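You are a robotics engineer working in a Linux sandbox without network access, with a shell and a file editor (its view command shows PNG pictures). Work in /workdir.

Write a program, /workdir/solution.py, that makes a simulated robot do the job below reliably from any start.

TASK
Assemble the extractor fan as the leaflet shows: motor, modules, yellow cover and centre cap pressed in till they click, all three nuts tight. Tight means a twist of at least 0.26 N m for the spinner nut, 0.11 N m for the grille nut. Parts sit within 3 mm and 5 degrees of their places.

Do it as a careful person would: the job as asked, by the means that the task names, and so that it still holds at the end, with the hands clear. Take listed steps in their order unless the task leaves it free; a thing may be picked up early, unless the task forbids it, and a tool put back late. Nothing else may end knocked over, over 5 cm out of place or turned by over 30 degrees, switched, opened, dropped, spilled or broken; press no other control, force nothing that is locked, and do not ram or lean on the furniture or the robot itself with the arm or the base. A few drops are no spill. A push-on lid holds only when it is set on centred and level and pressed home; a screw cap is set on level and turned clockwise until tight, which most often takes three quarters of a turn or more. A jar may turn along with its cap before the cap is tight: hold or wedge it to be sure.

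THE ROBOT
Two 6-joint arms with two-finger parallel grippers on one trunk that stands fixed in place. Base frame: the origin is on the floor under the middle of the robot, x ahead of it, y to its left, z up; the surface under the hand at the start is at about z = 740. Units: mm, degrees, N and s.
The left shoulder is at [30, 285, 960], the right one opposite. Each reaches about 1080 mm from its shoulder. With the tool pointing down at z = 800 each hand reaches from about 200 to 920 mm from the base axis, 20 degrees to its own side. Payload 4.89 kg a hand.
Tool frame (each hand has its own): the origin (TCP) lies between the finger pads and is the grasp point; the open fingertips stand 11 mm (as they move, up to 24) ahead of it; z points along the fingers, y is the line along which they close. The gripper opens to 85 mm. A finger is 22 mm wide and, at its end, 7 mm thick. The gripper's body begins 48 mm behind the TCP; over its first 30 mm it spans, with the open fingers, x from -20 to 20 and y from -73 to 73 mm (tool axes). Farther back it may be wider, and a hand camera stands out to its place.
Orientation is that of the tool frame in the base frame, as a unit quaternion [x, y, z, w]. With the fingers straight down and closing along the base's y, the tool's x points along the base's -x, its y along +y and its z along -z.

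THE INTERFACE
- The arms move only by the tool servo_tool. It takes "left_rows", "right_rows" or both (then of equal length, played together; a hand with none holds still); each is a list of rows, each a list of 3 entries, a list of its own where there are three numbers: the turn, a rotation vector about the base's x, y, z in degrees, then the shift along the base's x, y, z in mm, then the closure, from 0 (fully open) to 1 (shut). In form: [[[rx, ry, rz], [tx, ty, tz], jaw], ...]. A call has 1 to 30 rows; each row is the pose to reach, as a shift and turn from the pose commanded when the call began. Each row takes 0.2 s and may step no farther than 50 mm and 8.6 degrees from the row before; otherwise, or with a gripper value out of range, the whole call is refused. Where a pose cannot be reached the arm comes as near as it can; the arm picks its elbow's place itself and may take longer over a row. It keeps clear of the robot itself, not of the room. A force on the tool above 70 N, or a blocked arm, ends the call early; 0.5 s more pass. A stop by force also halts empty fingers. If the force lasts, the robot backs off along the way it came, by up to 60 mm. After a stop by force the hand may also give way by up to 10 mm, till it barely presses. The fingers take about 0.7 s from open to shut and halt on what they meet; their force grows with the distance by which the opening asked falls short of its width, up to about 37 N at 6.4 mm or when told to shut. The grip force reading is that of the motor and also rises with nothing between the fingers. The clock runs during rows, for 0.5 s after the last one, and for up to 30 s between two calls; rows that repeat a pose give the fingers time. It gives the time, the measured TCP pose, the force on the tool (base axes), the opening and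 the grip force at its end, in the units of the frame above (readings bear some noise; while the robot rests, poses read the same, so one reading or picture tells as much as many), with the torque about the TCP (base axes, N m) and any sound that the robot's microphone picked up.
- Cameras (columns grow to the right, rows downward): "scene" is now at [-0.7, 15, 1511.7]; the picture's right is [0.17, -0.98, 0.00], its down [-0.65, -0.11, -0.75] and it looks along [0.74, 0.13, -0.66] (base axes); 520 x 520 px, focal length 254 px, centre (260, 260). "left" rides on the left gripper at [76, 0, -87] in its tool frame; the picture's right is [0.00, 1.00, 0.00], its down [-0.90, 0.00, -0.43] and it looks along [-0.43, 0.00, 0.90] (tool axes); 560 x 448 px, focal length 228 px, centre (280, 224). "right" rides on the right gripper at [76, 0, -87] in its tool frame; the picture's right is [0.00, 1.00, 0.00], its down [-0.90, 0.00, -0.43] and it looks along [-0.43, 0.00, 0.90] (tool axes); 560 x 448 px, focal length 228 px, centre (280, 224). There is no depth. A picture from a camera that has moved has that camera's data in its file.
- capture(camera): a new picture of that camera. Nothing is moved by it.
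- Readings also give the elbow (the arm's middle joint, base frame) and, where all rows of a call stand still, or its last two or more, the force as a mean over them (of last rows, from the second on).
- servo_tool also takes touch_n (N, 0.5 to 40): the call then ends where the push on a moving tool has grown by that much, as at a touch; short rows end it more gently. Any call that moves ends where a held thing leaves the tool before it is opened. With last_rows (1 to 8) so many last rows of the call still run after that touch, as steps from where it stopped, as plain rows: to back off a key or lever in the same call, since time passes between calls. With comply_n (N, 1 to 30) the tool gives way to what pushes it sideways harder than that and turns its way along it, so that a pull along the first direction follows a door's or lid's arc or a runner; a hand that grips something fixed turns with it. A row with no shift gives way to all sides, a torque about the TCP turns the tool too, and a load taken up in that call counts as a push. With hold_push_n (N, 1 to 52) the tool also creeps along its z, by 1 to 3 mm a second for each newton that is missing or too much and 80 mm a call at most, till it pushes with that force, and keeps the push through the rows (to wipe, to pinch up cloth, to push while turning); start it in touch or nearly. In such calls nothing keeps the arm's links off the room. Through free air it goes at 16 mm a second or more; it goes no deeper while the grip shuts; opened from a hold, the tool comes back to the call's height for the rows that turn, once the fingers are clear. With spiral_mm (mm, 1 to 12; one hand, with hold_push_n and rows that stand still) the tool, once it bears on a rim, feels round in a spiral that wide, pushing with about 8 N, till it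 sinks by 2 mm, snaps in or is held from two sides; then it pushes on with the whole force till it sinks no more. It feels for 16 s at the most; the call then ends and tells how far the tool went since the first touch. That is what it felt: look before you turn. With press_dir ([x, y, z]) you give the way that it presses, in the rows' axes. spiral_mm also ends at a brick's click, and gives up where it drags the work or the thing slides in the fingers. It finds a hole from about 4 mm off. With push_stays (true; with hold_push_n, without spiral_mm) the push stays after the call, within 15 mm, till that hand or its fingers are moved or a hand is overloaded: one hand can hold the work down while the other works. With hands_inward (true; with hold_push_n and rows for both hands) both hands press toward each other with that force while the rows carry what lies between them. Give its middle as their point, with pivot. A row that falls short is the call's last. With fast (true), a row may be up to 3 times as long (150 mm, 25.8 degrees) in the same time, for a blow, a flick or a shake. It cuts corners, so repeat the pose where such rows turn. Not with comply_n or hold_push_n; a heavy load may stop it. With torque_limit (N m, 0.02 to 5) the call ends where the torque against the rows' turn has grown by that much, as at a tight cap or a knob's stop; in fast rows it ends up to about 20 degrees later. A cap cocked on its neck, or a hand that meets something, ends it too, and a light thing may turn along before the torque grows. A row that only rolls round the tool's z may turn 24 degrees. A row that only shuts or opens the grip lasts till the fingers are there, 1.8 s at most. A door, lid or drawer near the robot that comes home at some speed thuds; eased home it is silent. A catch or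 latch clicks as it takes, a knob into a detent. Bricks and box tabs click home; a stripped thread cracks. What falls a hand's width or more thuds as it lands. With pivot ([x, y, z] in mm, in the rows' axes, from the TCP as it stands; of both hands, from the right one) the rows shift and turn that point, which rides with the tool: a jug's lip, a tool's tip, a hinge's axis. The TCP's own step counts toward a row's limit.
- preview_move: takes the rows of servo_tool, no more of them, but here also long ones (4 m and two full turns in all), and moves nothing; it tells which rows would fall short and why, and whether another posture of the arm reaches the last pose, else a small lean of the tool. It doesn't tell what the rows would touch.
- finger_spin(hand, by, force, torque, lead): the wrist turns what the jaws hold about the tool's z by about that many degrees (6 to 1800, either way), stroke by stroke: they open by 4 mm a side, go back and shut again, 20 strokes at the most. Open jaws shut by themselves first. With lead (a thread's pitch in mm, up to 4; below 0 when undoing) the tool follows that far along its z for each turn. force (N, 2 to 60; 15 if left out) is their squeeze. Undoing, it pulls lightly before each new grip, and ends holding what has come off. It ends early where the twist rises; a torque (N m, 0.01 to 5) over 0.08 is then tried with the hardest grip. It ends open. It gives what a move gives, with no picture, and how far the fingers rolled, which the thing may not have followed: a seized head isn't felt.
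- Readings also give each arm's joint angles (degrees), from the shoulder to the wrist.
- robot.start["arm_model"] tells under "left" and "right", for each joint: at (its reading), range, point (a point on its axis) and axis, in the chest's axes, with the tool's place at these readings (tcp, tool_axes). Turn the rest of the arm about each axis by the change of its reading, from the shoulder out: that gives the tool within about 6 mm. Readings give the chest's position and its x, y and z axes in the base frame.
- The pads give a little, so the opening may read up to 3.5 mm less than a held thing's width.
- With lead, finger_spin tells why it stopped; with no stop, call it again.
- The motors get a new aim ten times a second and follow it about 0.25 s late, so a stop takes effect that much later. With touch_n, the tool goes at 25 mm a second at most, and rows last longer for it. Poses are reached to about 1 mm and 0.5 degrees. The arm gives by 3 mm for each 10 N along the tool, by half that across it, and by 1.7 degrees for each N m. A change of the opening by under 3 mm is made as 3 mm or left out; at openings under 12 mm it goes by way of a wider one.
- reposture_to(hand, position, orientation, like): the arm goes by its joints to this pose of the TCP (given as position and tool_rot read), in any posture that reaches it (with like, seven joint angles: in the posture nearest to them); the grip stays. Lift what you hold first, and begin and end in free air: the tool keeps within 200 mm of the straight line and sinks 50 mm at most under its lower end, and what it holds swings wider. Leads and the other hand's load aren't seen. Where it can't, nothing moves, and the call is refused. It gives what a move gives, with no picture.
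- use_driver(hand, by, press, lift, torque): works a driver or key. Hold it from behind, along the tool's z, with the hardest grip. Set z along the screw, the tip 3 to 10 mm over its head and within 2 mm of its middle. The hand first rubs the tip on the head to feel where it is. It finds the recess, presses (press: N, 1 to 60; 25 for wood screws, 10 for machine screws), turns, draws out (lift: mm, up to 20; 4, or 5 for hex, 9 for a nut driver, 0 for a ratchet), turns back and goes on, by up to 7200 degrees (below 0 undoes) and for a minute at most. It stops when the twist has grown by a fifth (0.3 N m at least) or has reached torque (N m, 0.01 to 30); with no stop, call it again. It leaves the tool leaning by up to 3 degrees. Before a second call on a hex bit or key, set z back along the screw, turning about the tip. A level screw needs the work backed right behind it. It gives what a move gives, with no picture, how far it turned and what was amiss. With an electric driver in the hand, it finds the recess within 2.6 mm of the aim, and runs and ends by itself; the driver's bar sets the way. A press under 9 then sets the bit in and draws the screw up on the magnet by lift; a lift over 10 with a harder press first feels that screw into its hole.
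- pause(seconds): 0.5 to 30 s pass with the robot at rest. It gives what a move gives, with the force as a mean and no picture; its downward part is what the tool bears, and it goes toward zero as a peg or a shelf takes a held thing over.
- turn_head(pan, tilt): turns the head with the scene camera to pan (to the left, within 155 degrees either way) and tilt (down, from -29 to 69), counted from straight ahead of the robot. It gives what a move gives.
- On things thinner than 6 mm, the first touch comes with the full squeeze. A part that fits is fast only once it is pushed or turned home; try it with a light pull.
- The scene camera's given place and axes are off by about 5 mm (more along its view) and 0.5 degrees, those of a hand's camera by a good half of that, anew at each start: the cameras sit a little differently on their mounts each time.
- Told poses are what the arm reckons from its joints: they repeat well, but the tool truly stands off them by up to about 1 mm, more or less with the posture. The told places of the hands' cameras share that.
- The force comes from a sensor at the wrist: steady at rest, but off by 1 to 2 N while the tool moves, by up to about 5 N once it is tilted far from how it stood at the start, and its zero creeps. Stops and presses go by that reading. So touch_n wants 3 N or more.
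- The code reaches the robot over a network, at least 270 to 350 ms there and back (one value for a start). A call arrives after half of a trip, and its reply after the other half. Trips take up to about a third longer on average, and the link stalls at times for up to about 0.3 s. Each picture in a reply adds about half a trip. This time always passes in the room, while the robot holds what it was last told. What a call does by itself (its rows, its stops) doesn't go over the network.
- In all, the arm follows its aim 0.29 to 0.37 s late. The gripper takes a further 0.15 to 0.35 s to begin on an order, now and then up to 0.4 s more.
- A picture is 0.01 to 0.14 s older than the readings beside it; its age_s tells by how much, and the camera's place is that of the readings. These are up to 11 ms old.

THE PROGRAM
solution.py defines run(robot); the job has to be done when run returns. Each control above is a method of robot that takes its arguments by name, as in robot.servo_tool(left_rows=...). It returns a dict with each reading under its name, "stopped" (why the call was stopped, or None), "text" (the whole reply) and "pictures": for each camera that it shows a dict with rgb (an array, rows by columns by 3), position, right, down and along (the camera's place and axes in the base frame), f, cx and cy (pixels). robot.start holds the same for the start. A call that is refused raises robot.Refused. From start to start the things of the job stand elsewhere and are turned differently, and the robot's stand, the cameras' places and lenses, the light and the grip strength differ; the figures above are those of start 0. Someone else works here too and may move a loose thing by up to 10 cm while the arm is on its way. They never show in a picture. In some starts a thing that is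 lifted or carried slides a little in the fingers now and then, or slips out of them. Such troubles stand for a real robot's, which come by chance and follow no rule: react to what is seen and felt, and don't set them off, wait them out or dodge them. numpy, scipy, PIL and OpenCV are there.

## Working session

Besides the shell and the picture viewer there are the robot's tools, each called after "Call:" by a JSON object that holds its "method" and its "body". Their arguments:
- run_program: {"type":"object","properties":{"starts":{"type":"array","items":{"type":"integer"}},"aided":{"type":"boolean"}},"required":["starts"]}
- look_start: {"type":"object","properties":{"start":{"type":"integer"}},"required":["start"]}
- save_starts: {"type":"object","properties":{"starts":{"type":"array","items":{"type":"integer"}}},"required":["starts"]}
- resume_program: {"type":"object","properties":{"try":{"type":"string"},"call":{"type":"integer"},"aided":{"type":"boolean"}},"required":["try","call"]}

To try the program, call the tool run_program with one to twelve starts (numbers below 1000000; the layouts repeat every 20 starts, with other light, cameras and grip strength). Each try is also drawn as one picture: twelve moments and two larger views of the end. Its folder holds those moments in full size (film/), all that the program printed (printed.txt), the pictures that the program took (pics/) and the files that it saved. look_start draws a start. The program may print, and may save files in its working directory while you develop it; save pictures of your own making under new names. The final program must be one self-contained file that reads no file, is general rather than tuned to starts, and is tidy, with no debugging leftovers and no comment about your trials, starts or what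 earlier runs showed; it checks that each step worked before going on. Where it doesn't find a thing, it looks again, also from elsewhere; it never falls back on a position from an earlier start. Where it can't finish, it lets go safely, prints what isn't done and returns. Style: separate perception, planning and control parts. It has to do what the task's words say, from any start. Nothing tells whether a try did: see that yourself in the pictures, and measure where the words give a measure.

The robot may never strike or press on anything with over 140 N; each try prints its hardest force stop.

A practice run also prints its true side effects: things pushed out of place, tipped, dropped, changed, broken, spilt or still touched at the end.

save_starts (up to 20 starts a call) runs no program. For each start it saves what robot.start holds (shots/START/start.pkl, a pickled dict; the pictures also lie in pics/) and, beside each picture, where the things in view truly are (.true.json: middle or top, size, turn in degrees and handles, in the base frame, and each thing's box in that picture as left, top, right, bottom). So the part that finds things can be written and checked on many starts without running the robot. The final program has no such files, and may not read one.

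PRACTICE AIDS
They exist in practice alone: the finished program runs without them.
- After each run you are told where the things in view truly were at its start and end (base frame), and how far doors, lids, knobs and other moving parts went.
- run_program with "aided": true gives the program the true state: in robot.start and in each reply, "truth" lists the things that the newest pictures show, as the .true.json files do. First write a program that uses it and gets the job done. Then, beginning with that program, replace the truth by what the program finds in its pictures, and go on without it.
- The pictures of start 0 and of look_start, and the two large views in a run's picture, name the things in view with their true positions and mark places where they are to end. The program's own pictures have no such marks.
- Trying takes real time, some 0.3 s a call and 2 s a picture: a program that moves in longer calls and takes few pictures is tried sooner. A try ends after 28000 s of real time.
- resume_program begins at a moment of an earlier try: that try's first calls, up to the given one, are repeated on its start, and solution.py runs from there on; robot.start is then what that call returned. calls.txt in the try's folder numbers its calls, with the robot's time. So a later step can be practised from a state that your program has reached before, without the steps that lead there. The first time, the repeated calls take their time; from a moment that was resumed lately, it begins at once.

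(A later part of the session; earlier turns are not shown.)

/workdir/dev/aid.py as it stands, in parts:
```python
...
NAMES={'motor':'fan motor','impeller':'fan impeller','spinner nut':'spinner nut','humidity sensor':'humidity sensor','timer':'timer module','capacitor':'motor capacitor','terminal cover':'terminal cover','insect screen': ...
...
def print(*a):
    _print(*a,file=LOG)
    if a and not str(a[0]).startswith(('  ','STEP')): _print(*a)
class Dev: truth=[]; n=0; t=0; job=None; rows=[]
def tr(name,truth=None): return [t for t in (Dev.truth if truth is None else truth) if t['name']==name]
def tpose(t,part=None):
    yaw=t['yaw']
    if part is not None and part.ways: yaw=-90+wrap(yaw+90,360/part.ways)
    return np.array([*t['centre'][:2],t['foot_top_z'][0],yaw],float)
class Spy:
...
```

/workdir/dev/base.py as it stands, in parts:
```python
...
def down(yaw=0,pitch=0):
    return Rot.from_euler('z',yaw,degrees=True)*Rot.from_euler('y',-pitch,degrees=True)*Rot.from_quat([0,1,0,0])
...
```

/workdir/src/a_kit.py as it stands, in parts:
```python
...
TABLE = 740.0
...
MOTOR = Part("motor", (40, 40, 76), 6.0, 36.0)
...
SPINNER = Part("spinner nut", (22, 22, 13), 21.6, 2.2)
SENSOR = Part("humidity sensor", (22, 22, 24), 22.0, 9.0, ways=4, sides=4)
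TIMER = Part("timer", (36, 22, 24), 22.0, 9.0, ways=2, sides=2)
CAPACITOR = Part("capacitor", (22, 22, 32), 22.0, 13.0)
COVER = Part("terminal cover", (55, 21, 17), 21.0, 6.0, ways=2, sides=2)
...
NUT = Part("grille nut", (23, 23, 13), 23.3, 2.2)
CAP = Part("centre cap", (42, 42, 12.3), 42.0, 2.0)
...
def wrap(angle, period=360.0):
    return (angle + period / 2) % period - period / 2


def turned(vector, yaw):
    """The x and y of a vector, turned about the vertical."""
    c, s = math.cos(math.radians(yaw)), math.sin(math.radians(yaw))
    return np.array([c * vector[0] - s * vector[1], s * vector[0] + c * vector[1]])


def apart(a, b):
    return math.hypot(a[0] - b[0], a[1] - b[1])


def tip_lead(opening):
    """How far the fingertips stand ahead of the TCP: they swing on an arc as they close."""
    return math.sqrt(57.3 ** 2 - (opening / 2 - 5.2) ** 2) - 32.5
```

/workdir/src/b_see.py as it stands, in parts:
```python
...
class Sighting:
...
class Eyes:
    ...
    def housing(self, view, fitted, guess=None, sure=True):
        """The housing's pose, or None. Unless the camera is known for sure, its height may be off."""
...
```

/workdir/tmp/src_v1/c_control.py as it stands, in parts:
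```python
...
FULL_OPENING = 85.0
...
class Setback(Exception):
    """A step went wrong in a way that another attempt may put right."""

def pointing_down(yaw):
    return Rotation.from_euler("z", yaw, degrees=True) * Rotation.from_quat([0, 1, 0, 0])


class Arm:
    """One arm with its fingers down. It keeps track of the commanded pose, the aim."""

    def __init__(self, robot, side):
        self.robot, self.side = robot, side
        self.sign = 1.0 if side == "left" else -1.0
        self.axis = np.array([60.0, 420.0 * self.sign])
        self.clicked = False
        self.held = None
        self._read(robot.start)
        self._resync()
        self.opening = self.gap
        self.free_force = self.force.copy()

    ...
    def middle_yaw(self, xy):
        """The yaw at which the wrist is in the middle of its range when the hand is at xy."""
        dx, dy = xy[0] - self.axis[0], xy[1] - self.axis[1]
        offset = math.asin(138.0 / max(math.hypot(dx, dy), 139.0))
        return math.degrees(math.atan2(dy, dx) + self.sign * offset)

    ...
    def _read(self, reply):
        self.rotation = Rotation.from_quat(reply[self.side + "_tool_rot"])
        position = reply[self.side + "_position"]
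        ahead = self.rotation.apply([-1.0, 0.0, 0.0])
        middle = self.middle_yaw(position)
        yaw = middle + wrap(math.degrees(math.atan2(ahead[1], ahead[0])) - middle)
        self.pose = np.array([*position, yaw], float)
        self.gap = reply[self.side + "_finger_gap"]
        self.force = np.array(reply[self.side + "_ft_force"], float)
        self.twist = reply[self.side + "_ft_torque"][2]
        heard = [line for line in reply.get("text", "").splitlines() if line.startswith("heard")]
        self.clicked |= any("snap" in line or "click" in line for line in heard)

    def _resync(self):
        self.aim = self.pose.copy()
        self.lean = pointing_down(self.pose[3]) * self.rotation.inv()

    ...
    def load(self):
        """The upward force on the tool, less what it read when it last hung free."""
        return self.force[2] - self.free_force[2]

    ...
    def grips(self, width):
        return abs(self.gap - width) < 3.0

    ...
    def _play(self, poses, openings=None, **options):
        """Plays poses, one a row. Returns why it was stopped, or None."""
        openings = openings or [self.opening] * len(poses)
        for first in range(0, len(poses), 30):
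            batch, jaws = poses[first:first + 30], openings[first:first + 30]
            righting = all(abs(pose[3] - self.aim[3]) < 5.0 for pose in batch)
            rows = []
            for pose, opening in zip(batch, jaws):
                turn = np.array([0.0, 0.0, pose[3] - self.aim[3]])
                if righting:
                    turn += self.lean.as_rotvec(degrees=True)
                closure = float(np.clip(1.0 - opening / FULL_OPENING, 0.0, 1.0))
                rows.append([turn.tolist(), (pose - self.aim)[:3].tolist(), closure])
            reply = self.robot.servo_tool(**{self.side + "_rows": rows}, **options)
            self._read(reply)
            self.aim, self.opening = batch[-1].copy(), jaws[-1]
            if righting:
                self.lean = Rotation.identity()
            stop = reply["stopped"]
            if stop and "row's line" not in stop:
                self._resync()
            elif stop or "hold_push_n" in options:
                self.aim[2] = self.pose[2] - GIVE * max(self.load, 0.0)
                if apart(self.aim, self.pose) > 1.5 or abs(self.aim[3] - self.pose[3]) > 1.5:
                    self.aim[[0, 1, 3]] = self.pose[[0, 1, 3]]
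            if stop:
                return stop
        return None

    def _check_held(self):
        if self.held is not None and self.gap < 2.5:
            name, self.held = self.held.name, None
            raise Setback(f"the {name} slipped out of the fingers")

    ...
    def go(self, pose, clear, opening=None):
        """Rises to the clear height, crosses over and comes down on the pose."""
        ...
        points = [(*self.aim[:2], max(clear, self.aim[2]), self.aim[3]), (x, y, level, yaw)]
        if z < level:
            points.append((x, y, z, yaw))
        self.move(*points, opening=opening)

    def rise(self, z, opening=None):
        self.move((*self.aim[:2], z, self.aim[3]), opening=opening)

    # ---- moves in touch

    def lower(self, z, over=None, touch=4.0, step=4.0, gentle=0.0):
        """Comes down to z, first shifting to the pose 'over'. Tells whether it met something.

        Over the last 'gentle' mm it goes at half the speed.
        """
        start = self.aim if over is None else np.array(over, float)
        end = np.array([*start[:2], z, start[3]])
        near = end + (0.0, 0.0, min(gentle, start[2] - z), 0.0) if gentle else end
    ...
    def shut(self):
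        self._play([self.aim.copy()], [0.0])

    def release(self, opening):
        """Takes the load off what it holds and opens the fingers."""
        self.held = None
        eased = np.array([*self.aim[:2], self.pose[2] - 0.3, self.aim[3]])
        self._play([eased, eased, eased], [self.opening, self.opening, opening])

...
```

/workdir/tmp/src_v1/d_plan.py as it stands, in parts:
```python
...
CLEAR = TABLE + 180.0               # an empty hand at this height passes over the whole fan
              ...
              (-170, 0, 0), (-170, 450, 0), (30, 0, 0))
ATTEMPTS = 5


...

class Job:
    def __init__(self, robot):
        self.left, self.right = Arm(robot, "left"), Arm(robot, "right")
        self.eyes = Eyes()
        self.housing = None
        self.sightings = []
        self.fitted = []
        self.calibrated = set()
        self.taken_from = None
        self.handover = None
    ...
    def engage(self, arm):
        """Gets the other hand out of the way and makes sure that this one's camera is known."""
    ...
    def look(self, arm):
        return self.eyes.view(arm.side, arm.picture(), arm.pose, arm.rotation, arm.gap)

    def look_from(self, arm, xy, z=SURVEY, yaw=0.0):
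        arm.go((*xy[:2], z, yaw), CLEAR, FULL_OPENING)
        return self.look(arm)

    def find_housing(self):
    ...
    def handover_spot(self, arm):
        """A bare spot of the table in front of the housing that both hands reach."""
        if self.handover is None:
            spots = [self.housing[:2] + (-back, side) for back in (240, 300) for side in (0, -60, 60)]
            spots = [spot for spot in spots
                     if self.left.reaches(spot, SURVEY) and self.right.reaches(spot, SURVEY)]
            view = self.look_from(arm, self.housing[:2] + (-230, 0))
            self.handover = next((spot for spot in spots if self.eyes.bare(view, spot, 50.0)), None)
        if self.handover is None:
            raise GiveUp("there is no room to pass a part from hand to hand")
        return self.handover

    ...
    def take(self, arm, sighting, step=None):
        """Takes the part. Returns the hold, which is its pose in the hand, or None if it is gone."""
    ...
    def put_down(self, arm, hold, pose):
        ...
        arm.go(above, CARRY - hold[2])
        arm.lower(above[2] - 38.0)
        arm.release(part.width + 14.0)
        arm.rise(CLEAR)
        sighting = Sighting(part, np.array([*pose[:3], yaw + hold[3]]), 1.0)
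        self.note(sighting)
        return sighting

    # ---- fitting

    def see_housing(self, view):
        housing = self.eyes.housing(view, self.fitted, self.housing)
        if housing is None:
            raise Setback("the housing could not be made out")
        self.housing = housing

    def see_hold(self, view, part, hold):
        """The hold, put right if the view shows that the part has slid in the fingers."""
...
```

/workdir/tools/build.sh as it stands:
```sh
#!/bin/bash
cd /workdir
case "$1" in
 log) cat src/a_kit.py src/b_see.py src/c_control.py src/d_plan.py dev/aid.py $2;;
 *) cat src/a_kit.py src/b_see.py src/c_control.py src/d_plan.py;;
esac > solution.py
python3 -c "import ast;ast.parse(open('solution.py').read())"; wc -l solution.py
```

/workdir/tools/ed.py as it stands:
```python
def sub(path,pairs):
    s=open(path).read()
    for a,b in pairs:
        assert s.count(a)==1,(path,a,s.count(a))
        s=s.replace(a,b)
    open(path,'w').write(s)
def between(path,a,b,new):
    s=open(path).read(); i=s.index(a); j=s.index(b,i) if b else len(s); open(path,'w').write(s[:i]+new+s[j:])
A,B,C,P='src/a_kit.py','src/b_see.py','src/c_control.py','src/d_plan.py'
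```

View /workdir/tmp/a.png

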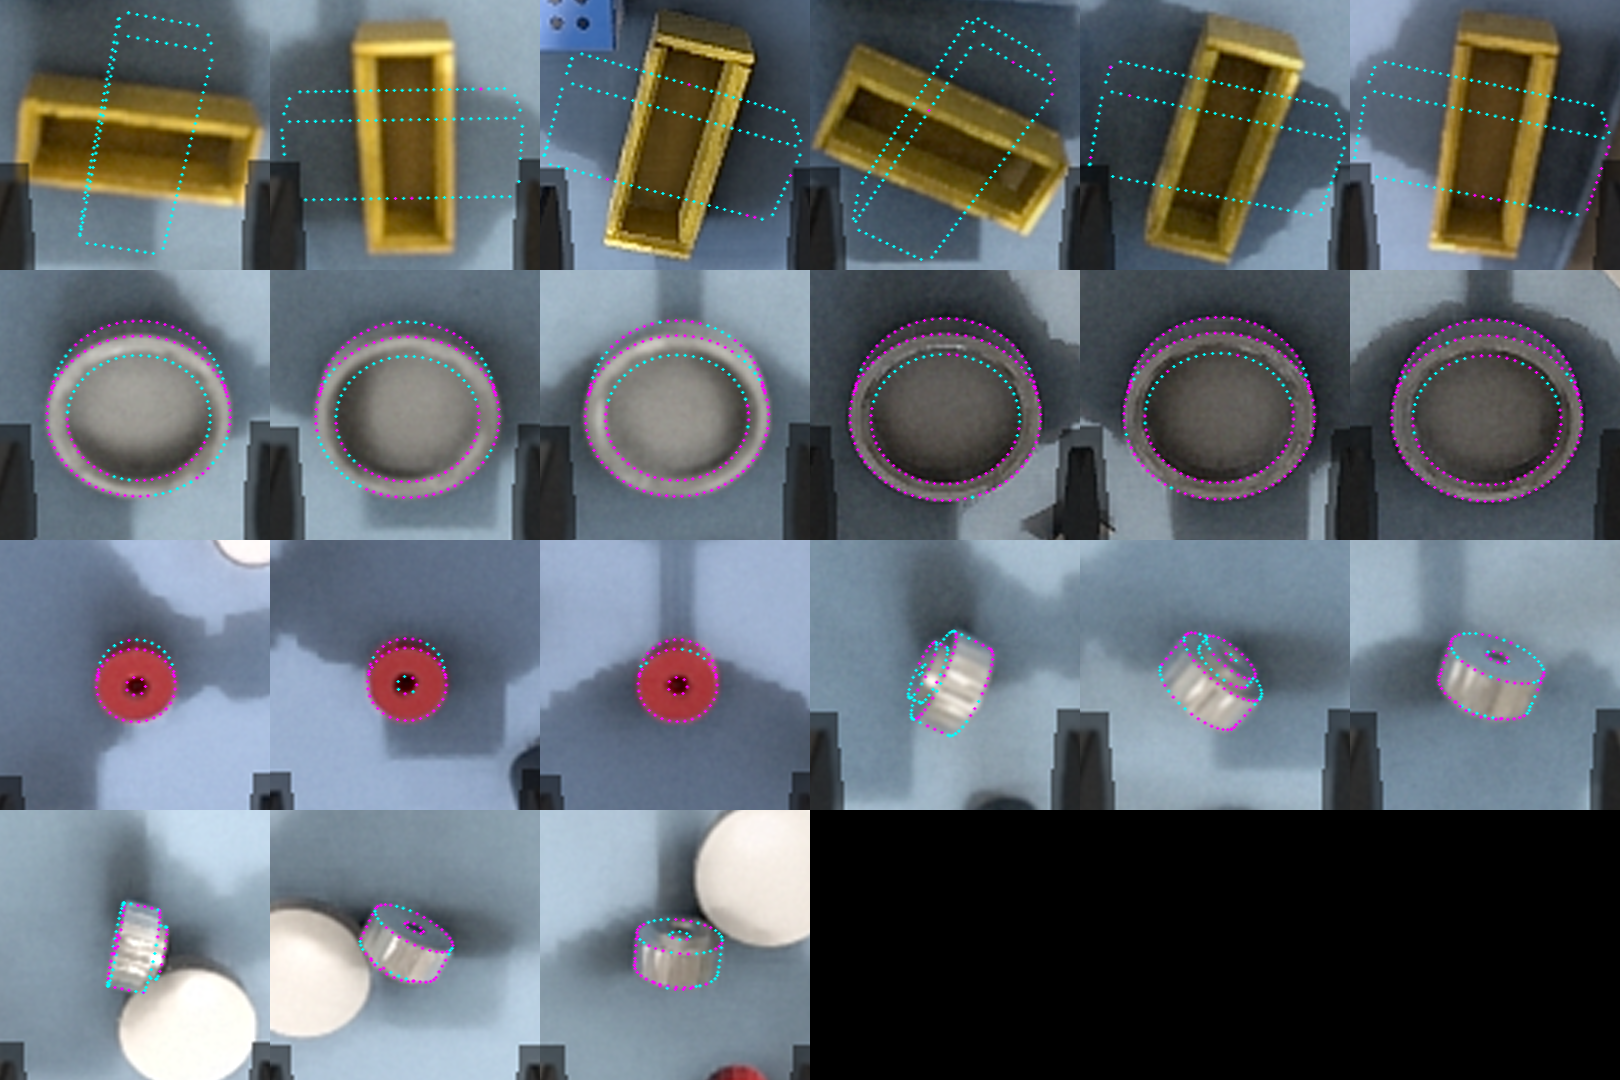

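```bash
cd /workdir && cat > tmp/e.py <<'EOF'
from ed import *
sub(C,[('''def pointing_down(yaw):
    return Rotation.from_euler("z", yaw, degrees=True) * Rotation.from_quat([0, 1, 0, 0])
''','''def pointing_down(yaw, pitch):
    return Rotation.from_euler("yz", [180.0 + pitch, yaw], degrees=True)
'''),
('''        self.clicked = False
        self.held = None
''','''        self.clicked = False
        self.held = None
        self.pitch = 0.0
'''),
('''        ahead = self.rotation.apply([-1.0, 0.0, 0.0])
        middle = self.middle_yaw(position)
        yaw = middle + wrap(math.degrees(math.atan2(ahead[1], ahead[0])) - middle)
''','''        across = self.rotation.apply([0.0, 1.0, 0.0])
        middle = self.middle_yaw(position)
        yaw = middle + wrap(math.degrees(math.atan2(-across[0], across[1])) - middle)
'''),
("pointing_down(self.pose[3]) * self.rotation.inv()","pointing_down(self.pose[3], self.pitch) * self.rotation.inv()"),
('''    # ---- moves in touch
''','''    def tilt(self, pitch):
        """Pitches the hand about the line on which the fingers close. The camera rises with it."""
        axis = np.array([*turned((0.0, 1.0), self.aim[3]), 0.0])
        angles = np.linspace(0.0, pitch - self.pitch, math.ceil(abs(pitch - self.pitch) / 8.0) + 1)
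        rows = [[(axis * angle).tolist(), [0.0] * 3, closure(self.opening)] for angle in angles]
        reply = self.robot.servo_tool(**{self.side + "_rows": rows})
        self._read(reply)
        self.pitch = pitch
        if reply["stopped"]:
            along = self.rotation.apply([0.0, 0.0, -1.0])
            self.pitch = math.degrees(math.atan2(turned(along, -self.pose[3])[0], along[2]))
            self._resync()
            self._check_held()
            raise Setback(f"the {self.side} hand could not be tilted")

    # ---- moves in touch
'''),
('''                closure = float(np.clip(1.0 - opening / FULL_OPENING, 0.0, 1.0))
                rows.append([turn.tolist(), (pose - self.aim)[:3].tolist(), closure])
''','''                rows.append([turn.tolist(), (pose - self.aim)[:3].tolist(), closure(opening)])
'''),
('''

class Arm:''','''

def closure(opening):
    return float(np.clip(1.0 - opening / FULL_OPENING, 0.0, 1.0))


class Arm:''')])
sub(P,[('''    # ---- fitting
''','''    # ---- setting up what has fallen over

    def tip(self, arm, part, pose, front, height):
        """Tips a part onto the side that lies 'front' ahead of its middle. Returns its new pose."""
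        grasp, landing = tipping_poses(arm, part, pose, front, height)
        swing = TABLE + 85.0
        arm.go((*grasp[:2], swing, grasp[3]), swing, part.width + 14.0)
        arm.tilt(TIPPING_PITCH)
        arm.lower(grasp[2], over=(*grasp[:2], swing, grasp[3]), touch=5.0, step=5.0)
        arm.shut()
        if arm.grips(part.width):
            arm.held = part
            arm.go((*landing[:2], swing, landing[3]), swing)
            arm.tilt(TIPPING_PITCH + 90.0)
            arm.lower(landing[2] - 1.0, touch=3.0, step=4.0, gentle=8.0)
        arm.release(part.width + 14.0)
        arm.rise(swing)
        arm.tilt(0.0)
        return np.array([*pose[:3], landing[3]])

    # ---- fitting
'''),
('''class Job:
''','''def tipping_poses(arm, part, pose, front, height):
    """Where the hand takes a part in order to tip it forward, and where it sets it down.

    The fingertips have to stay off the table both times. The hand ends lying to its own side.
    """
    pitch, lead = math.radians(TIPPING_PITCH), tip_lead(part.width)
    ahead = min(front - 12.0, 0.0) + lead * math.sin(pitch)
    up = max(5.5 - height / 2, -6.0) + lead * math.cos(pitch)
    yaw = 90.0 * arm.sign
    return (np.array([*(pose[:2] + turned((ahead, 0.0), pose[3])), pose[2] + height / 2 + up, pose[3]]),
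            np.array([*(pose[:2] + turned((up, 0.0), yaw)), pose[2] + front - ahead, yaw]))


class Job:
'''),
('''ATTEMPTS = 5
''','''TIPPING_PITCH = -20.0               # the hand takes a fallen part like this, then pitches up by 90
ATTEMPTS = 5
'''),
('''            spots = [self.housing[:2] + (-back, side) for back in (240, 300) for side in (0, -60, 60)]
''','''            spots = [np.array([self.housing[0] - back, y]) for back in (250, 300) for y in (0, -60, 60)]
'''),
("self.look_from(arm, self.housing[:2] + (-230, 0))","self.look_from(arm, (self.housing[0] - 230, 0.0))")])
EOF
./py tmp/e.py && cat > dev/tip.py <<'EOF'
def run(robot):
    job=Dev.job=Job(Spy(robot)); rng=np.random.default_rng(int(robot.start['right_position'][0]*10))
    job.find_housing(); arm=job.engage(job.right)
    v=job.look_from(arm,job.housing[:2]+(45,-330)); T=v.truth
    todo=[Sighting(part,tpose(tr(NAMES[part.name],T)[0],part),1.) for part in (CAP,NUT,SPINNER,CAPACITOR,COVER,SENSOR,TIMER,MOTOR) if tr(NAMES[part.name],T)]
    job.sightings=list(todo); spot=job.handover_spot(arm); print('SPOT',spot)
    def state(part):
        t=min(tr(NAMES[part.name]),key=lambda t:apart(t['centre'],spot)); return t
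    for s in todo[::1 if rng.random()<.5 else -1]:
        part=s.part
        try:
            hold=job.take(arm,s)
            if hold is None: print('TIP skip',part.name); arm.rise(CLEAR); continue
            home=job.taken_from[1]
            pose=job.put_down(arm,hold,np.array([*spot,TABLE,0. if part.ways else arm.aim[3]+hold[3]])).pose; pose[3]=-90
            L,W,H=(part.size[1],part.size[0],part.size[2]); grip=replace(part,width=W); res=[]
            seq=[(L/2,H),(H/2,L)]*2 if part is not MOTOR else [(20,33),(16.4,40)]
            if part is NUT: seq=[(11.6,13.4),(4.9,23.3),(11.6,13.4),(8.5,23.3)]
            for k,(front,height) in enumerate(seq):
                if part is MOTOR and k: pose[3]=90
                pose=job.tip(arm,grip,pose,front,height)
                for y in (90,0,-90):
                    arm.go((*pose[:2],TABLE+(76 if part is MOTOR and k else 2*front)+24+tip_lead(W+16),y),TABLE+80,W+16.); v=job.look(arm)
                    d=pickle.load(open(v.name+'.pkl','rb')); d['lie']=(part.name,k+1); pickle.dump(d,open(v.name+'.pkl','wb'))
                t=state(part); res.append((t['tilt'],np.round(t['centre'][:2]-pose[:2]).tolist()))
                if t['tilt']!=[90,180,90,0][k if part is not MOTOR else 3*k]: break
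                if part is not MOTOR: pose[:2]=t['centre'][:2]
            print('TIP',part.name,res)
            if t['tilt']==0:
                hold=job.take(arm,Sighting(part,tpose(t,part),1.)); job.put_down(arm,hold,home)
            else: spot=spot+(0,90); arm.rise(CLEAR)
        except Setback as e:
            print('TIP setback',part.name,e); arm.held=None; arm.release(60.); arm.rise(CLEAR); arm.tilt(0.); spot=spot+(0,90)
    arm.rise(CLEAR)
EOF
tools/build.sh log dev/tip.py; ./py - <<'EOF'
from scipy.spatial.transform import Rotation as R
print(R.from_euler("yz",[180,30],degrees=True).as_quat(),(R.from_euler("z",30,degrees=True)*R.from_quat([0,1,0,0])).as_quat())
r=R.from_euler("yz",[250,0],degrees=True); print(r.apply([0,0,1]),r.apply([1,0,0]))
EOF
```

```text
1506 solution.py
[-2.58819045e-01  9.65925826e-01  1.58480958e-17  5.91458986e-17] [-0.25881905  0.96592583  0.          0.        ]
[-0.93969262  0.         -0.34202014] [-0.34202014  0.          0.93969262]
```

Call:
{"method": "run_program", "body": {"starts": [48,56,41,47], "aided": true}}

```text
start 48: the program crashed; ended at 96 s after 32 calls; force stops 0; side effects: xf boss is still touched; picture: runs/025_start48/film.png
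truly, at the start (base frame, mm): fan housing middle [518.0, 44.0, 802.0], turned -154.0 degrees; fan impeller middle [677.0, -218.0, 760.0], turned -90.0 degrees; motor capacitor middle [555.0, -350.0, 760.0], turned -90.0 degrees; insect screen middle [510.0, 320.0, 753.0], turned -90.0 degrees; front grille middle [675.0, 320.0, 778.0], turned -90.0 degrees; fan motor middle [690.0, -375.0, 782.0], turned -90.0 degrees; spinner nut middle [615.0, -385.0, 750.0], turned -90.0 degrees; timer module middle [565.0, -200.0, 756.0], turned -90.0 degrees; humidity sensor middle [553.0, -265.0, 756.0], turned -90.0 degrees; terminal cover middle [490.0, -215.0, 752.0], turned -90.0 degrees; grille nut middle [490.0, -305.0, 750.0], turned -90.0 degrees; grille nut middle [490.0, -380.0, 750.0], turned -90.0 degrees; centre cap middle [641.0, -311.0, 750.0], turned 46.0 degrees; module tray middle [595.0, -290.0, 745.0], turned -90.0 degrees; green parts tray middle [615.0, 320.0, 745.0], turned -90.0 degrees; fan leaflet middle [879.0, -28.0, 873.0], turned -93.0 degrees
truly, at the end (base frame, mm): fan housing middle [518.0, 44.0, 802.0], turned -154.0 degrees; fan impeller middle [677.0, -218.0, 760.0], turned -90.0 degrees; motor capacitor middle [555.0, -350.0, 760.0], turned -90.0 degrees; insect screen middle [510.0, 320.0, 753.0], turned -90.0 degrees; front grille middle [675.0, 320.0, 778.0], turned -90.0 degrees; fan motor middle [690.0, -375.0, 782.0], turned -90.0 degrees; spinner nut middle [615.0, -385.0, 750.0], turned -90.0 degrees; timer module middle [565.0, -200.0, 756.0], turned -90.0 degrees; humidity sensor middle [553.0, -265.0, 756.0], turned -90.0 degrees; terminal cover middle [490.0, -215.0, 752.0], turned -90.0 degrees; grille nut middle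 [490.0, -305.0, 750.0], turned -90.0 degrees; grille nut middle [490.0, -380.0, 750.0], turned -90.0 degrees; centre cap middle [268.0, -1.0, 812.0], turned 6.0 degrees; green parts tray middle [615.0, 320.0, 745.0], turned -90.0 degrees; module tray middle [595.0, -290.0, 745.0], turned -90.0 degrees
SPOT [267.19035982   0.        ]
Traceback (most recent call last):
  File "solution.py", line 1493, in run
    pose=job.tip(arm,grip,pose,front,height)
  File "solution.py", line 1271, in tip
    arm.release(part.width + 14.0)
    ~~~~~~~~~~~^^^^^^^^^^^^^^^^^^^
  File "solution.py", line 905, in release
    self._play([eased, eased, eased], [self.opening, self.opening, opening])
    ~~~~~~~~~~^^^^^^^^^^^^^^^^^^^^^^^^^^^^^^^^^^^^^^^^^^^^^^^^^^^^^^^^^^^^^^
  File "solution.py", line 794, in _play
    reply = self.robot.servo_tool(**{self.side + "_rows": rows}, **options)
  File "solution.py", line 1418, in call
    rep=f(**k); Dev.n+=1; Dev.t=rep.get('t',Dev.t); Dev.truth=rep.get('truth') or []
Refused: row 1 steps farther than a row can; nothing moved

start 56: the program crashed; ended at 294 s after 107 calls; force stops 0; side effects: none; picture: runs/025_start56/film.png
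truly, at the start (base frame, mm): fan housing middle [776.0, -7.0, 802.0], turned -170.0 degrees; fan impeller middle [883.0, -237.0, 760.0], turned -93.0 degrees; motor capacitor middle [754.0, -362.0, 760.0], turned -93.0 degrees; insect screen middle [738.0, 370.0, 753.0], turned -96.0 degrees; front grille middle [902.0, 353.0, 778.0], turned -96.0 degrees; fan motor middle [888.0, -394.0, 782.0], turned -93.0 degrees; spinner nut middle [812.0, -400.0, 750.0], turned -93.0 degrees; timer module middle [772.0, -213.0, 756.0], turned -93.0 degrees; humidity sensor middle [757.0, -277.0, 756.0], turned -93.0 degrees; terminal cover middle [697.0, -224.0, 752.0], turned -93.0 degrees; grille nut middle [692.0, -314.0, 750.0], turned -93.0 degrees; grille nut middle [688.0, -389.0, 750.0], turned -93.0 degrees; centre cap middle [816.0, -325.0, 750.0], turned -93.0 degrees; module tray middle [797.0, -304.0, 745.0], turned -93.0 degrees
truly, at the end (base frame, mm): 
SPOT [525.47766655   0.        ]
TIP motor [(90, [1.0, -20.0]), (0, [1.0, 1.0])]
Traceback (most recent call last):
  File "solution.py", line 1497, in run
    t=state(part); res.append((t['tilt'],np.round(t['centre'][:2]-pose[:2]).tolist()))
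  File "solution.py", line 1480, in state
    t=min(tr(NAMES[part.name]),key=lambda t:apart(t['centre'],spot)); return t
ValueError: min() iterable argument is empty

start 41: the program crashed; ended at 254 s after 99 calls; force stops 0; side effects: xf nut0 on the floor; picture: runs/025_start41/film.png
truly, at the start (base frame, mm): fan housing middle [669.0, 61.0, 802.0], turned 9.0 degrees; fan impeller middle [827.0, -161.0, 760.0], turned -88.0 degrees; motor capacitor middle [711.0, -297.0, 760.0], turned -88.0 degrees; insect screen middle [686.0, 429.0, 753.0], turned -100.0 degrees; front grille middle [848.0, 401.0, 778.0], turned -100.0 degrees; fan motor middle [847.0, -317.0, 782.0], turned -88.0 degrees; spinner nut middle [772.0, -330.0, 750.0], turned -88.0 degrees; timer module middle [715.0, -147.0, 756.0], turned -88.0 degrees; humidity sensor middle [705.0, -212.0, 756.0], turned -88.0 degrees; terminal cover middle [640.0, -165.0, 752.0], turned -88.0 degrees; grille nut middle [644.0, -255.0, 750.0], turned -88.0 degrees; grille nut middle [647.0, -330.0, 750.0], turned -88.0 degrees; centre cap middle [769.0, -255.0, 750.0], turned -88.0 degrees; module tray middle [748.0, -236.0, 745.0], turned -88.0 degrees
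truly, at the end (base frame, mm): fan housing middle [669.0, 61.0, 802.0], turned 9.0 degrees; fan impeller middle [828.0, -161.0, 760.0], turned -87.0 degrees; motor capacitor middle [419.0, 270.0, 756.0], turned -81.0 degrees; insect screen middle [686.0, 429.0, 753.0], turned -100.0 degrees; front grille middle [848.0, 401.0, 778.0], turned -100.0 degrees; fan motor middle [847.0, -317.0, 782.0], turned -88.0 degrees; spinner nut middle [575.0, -91.0, 746.0], turned -29.0 degrees; timer module middle [715.0, -147.0, 756.0], turned -88.0 degrees; humidity sensor middle [705.0, -212.0, 756.0], turned -88.0 degrees; terminal cover middle [640.0, -165.0, 752.0], turned -88.0 degrees; grille nut middle [326.0, 165.0, 6.0], turned 2.0 degrees; centre cap middle [834.0, -233.0, 750.0], turned -90.0 degrees; green parts tray middle [789.0, 411.0, 745.0], turned -100.0 degrees
SPOT [419.05301258   0.        ]
TIP setback centre cap the fingers came down on something
TIP grille nut [(180, [-93.0, 75.0])]
TIP spinner nut [(0, [-8.0, 114.0])]
TIP setback spinner nut the spinner nut slipped out of the fingers
TIP setback capacitor the right hand did not get where it was sent
Traceback (most recent call last):
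  File "solution.py", line 1493, in run
    pose=job.tip(arm,grip,pose,front,height)
  File "solution.py", line 1272, in tip
    arm.rise(swing)
    ~~~~~~~~^^^^^^^
  File "solution.py", line 854, in rise
    self.move((*self.aim[:2], z, self.aim[3]), opening=opening)
    ~~~~~~~~~^^^^^^^^^^^^^^^^^^^^^^^^^^^^^^^^^^^^^^^^^^^^^^^^^^
  File "solution.py", line 840, in move
    raise Setback(f"the {self.side} hand did not get where it was sent")
<run_path>.Setback: the right hand did not get where it was sent

During handling of the above exception, another exception occurred:

Traceback (most recent call last):
  File "solution.py", line 1505, in run
    print('TIP setback',part.name,e); arm.held=None; arm.release(60.); arm.rise(CLEAR); arm.tilt(0.); spot=spot+(0,90)
                                                     ~~~~~~~~~~~^^^^^
  File "solution.py", line 905, in release
    self._play([eased, eased, eased], [self.opening, self.opening, opening])
    ~~~~~~~~~~^^^^^^^^^^^^^^^^^^^^^^^^^^^^^^^^^^^^^^^^^^^^^^^^^^^^^^^^^^^^^^
  File "solution.py", line 794, in _play
    reply = self.robot.servo_tool(**{self.side + "_rows": rows}, **options)
  File "solution.py", line 1418, in call
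    rep=f(**k); Dev.n+=1; Dev.t=rep.get('t',Dev.t); Dev.truth=rep.get('truth') or []
Refused: row 1 steps farther than a row can; nothing moved

start 47: the program crashed; ended at 1277 s after 499 calls; force stops 0; side effects: none; picture: runs/025_start47/film.png
truly, at the start (base frame, mm): fan housing middle [643.0, -47.0, 802.0], turned 14.0 degrees; fan impeller middle [729.0, -290.0, 760.0], turned -92.0 degrees; motor capacitor middle [602.0, -417.0, 760.0], turned -92.0 degrees; insect screen middle [560.0, 270.0, 753.0], turned -90.0 degrees; front grille middle [725.0, 270.0, 778.0], turned -90.0 degrees; fan motor middle [736.0, -447.0, 782.0], turned -92.0 degrees; spinner nut middle [661.0, -454.0, 750.0], turned -92.0 degrees; timer module middle [618.0, -268.0, 756.0], turned -92.0 degrees; humidity sensor middle [598.0, -316.0, 756.0], turned 36.0 degrees; terminal cover middle [542.0, -280.0, 752.0], turned -92.0 degrees; grille nut middle [539.0, -370.0, 750.0], turned -92.0 degrees; grille nut middle [536.0, -445.0, 750.0], turned -92.0 degrees; centre cap middle [664.0, -379.0, 750.0], turned -92.0 degrees; module tray middle [645.0, -359.0, 745.0], turned -92.0 degrees; green parts tray middle [665.0, 270.0, 745.0], turned -90.0 degrees
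truly, at the end (base frame, mm): 
SPOT [393.49607517   0.        ]
TIP motor [(0, [-87.0, -4.0])]
TIP timer [(90, [-0.0, 1.0]), (180, [-1.0, 0.0]), (90, [0.0, 1.0]), (0, [1.0, 0.0])]
TIP humidity sensor [(90, [-0.0, 1.0]), (180, [0.0, 0.0]), (90, [0.0, 2.0]), (0, [0.0, 1.0])]
TIP terminal cover [(90, [-0.0, 0.0]), (180, [0.0, 1.0]), (90, [0.0, 0.0]), (0, [0.0, 0.0])]
TIP capacitor [(90, [-0.0, 0.0]), (180, [0.0, -1.0]), (90, [0.0, 0.0]), (0, [0.0, 0.0])]
TIP spinner nut [(90, [2.0, 0.0]), (180, [0.0, 0.0]), (90, [-1.0, -1.0]), (0, [0.0, 1.0])]
Traceback (most recent call last):
  File "solution.py", line 1497, in run
    t=state(part); res.append((t['tilt'],np.round(t['centre'][:2]-pose[:2]).tolist()))
  File "solution.py", line 1480, in state
    t=min(tr(NAMES[part.name]),key=lambda t:apart(t['centre'],spot)); return t
ValueError: min() iterable argument is empty
```

```bash
cd /workdir; ls; ls runs | tail -30; wc -l src/*.py; cat tools/build.sh
```

```text
dev
pics
py
runs
shots
solution.py
src
start0
tmp
tools
022_start44
022_start47
022_start48
022_start51
022_start52
022_start56
023_start60
023_start61
023_start62
023_start66
023_start67
023_start69
023_start70
023_start73
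023_start74
023_start76
023_start77
023_start79
024_start40
024_start41
024_start42
024_start43
024_start44
024_start45
024_start46
024_start47
025_start41
025_start47
025_start48
025_start56
  127 src/a_kit.py
  554 src/b_see.py
  246 src/c_control.py
  470 src/d_plan.py
 1397 total
#!/bin/bash
cd /workdir
case "$1" in
 log) cat src/a_kit.py src/b_see.py src/c_control.py src/d_plan.py dev/aid.py $2;;
 *) cat src/a_kit.py src/b_see.py src/c_control.py src/d_plan.py;;
esac > solution.py
python3 -c "import ast;ast.parse(open('solution.py').read())"; wc -l solution.py
```

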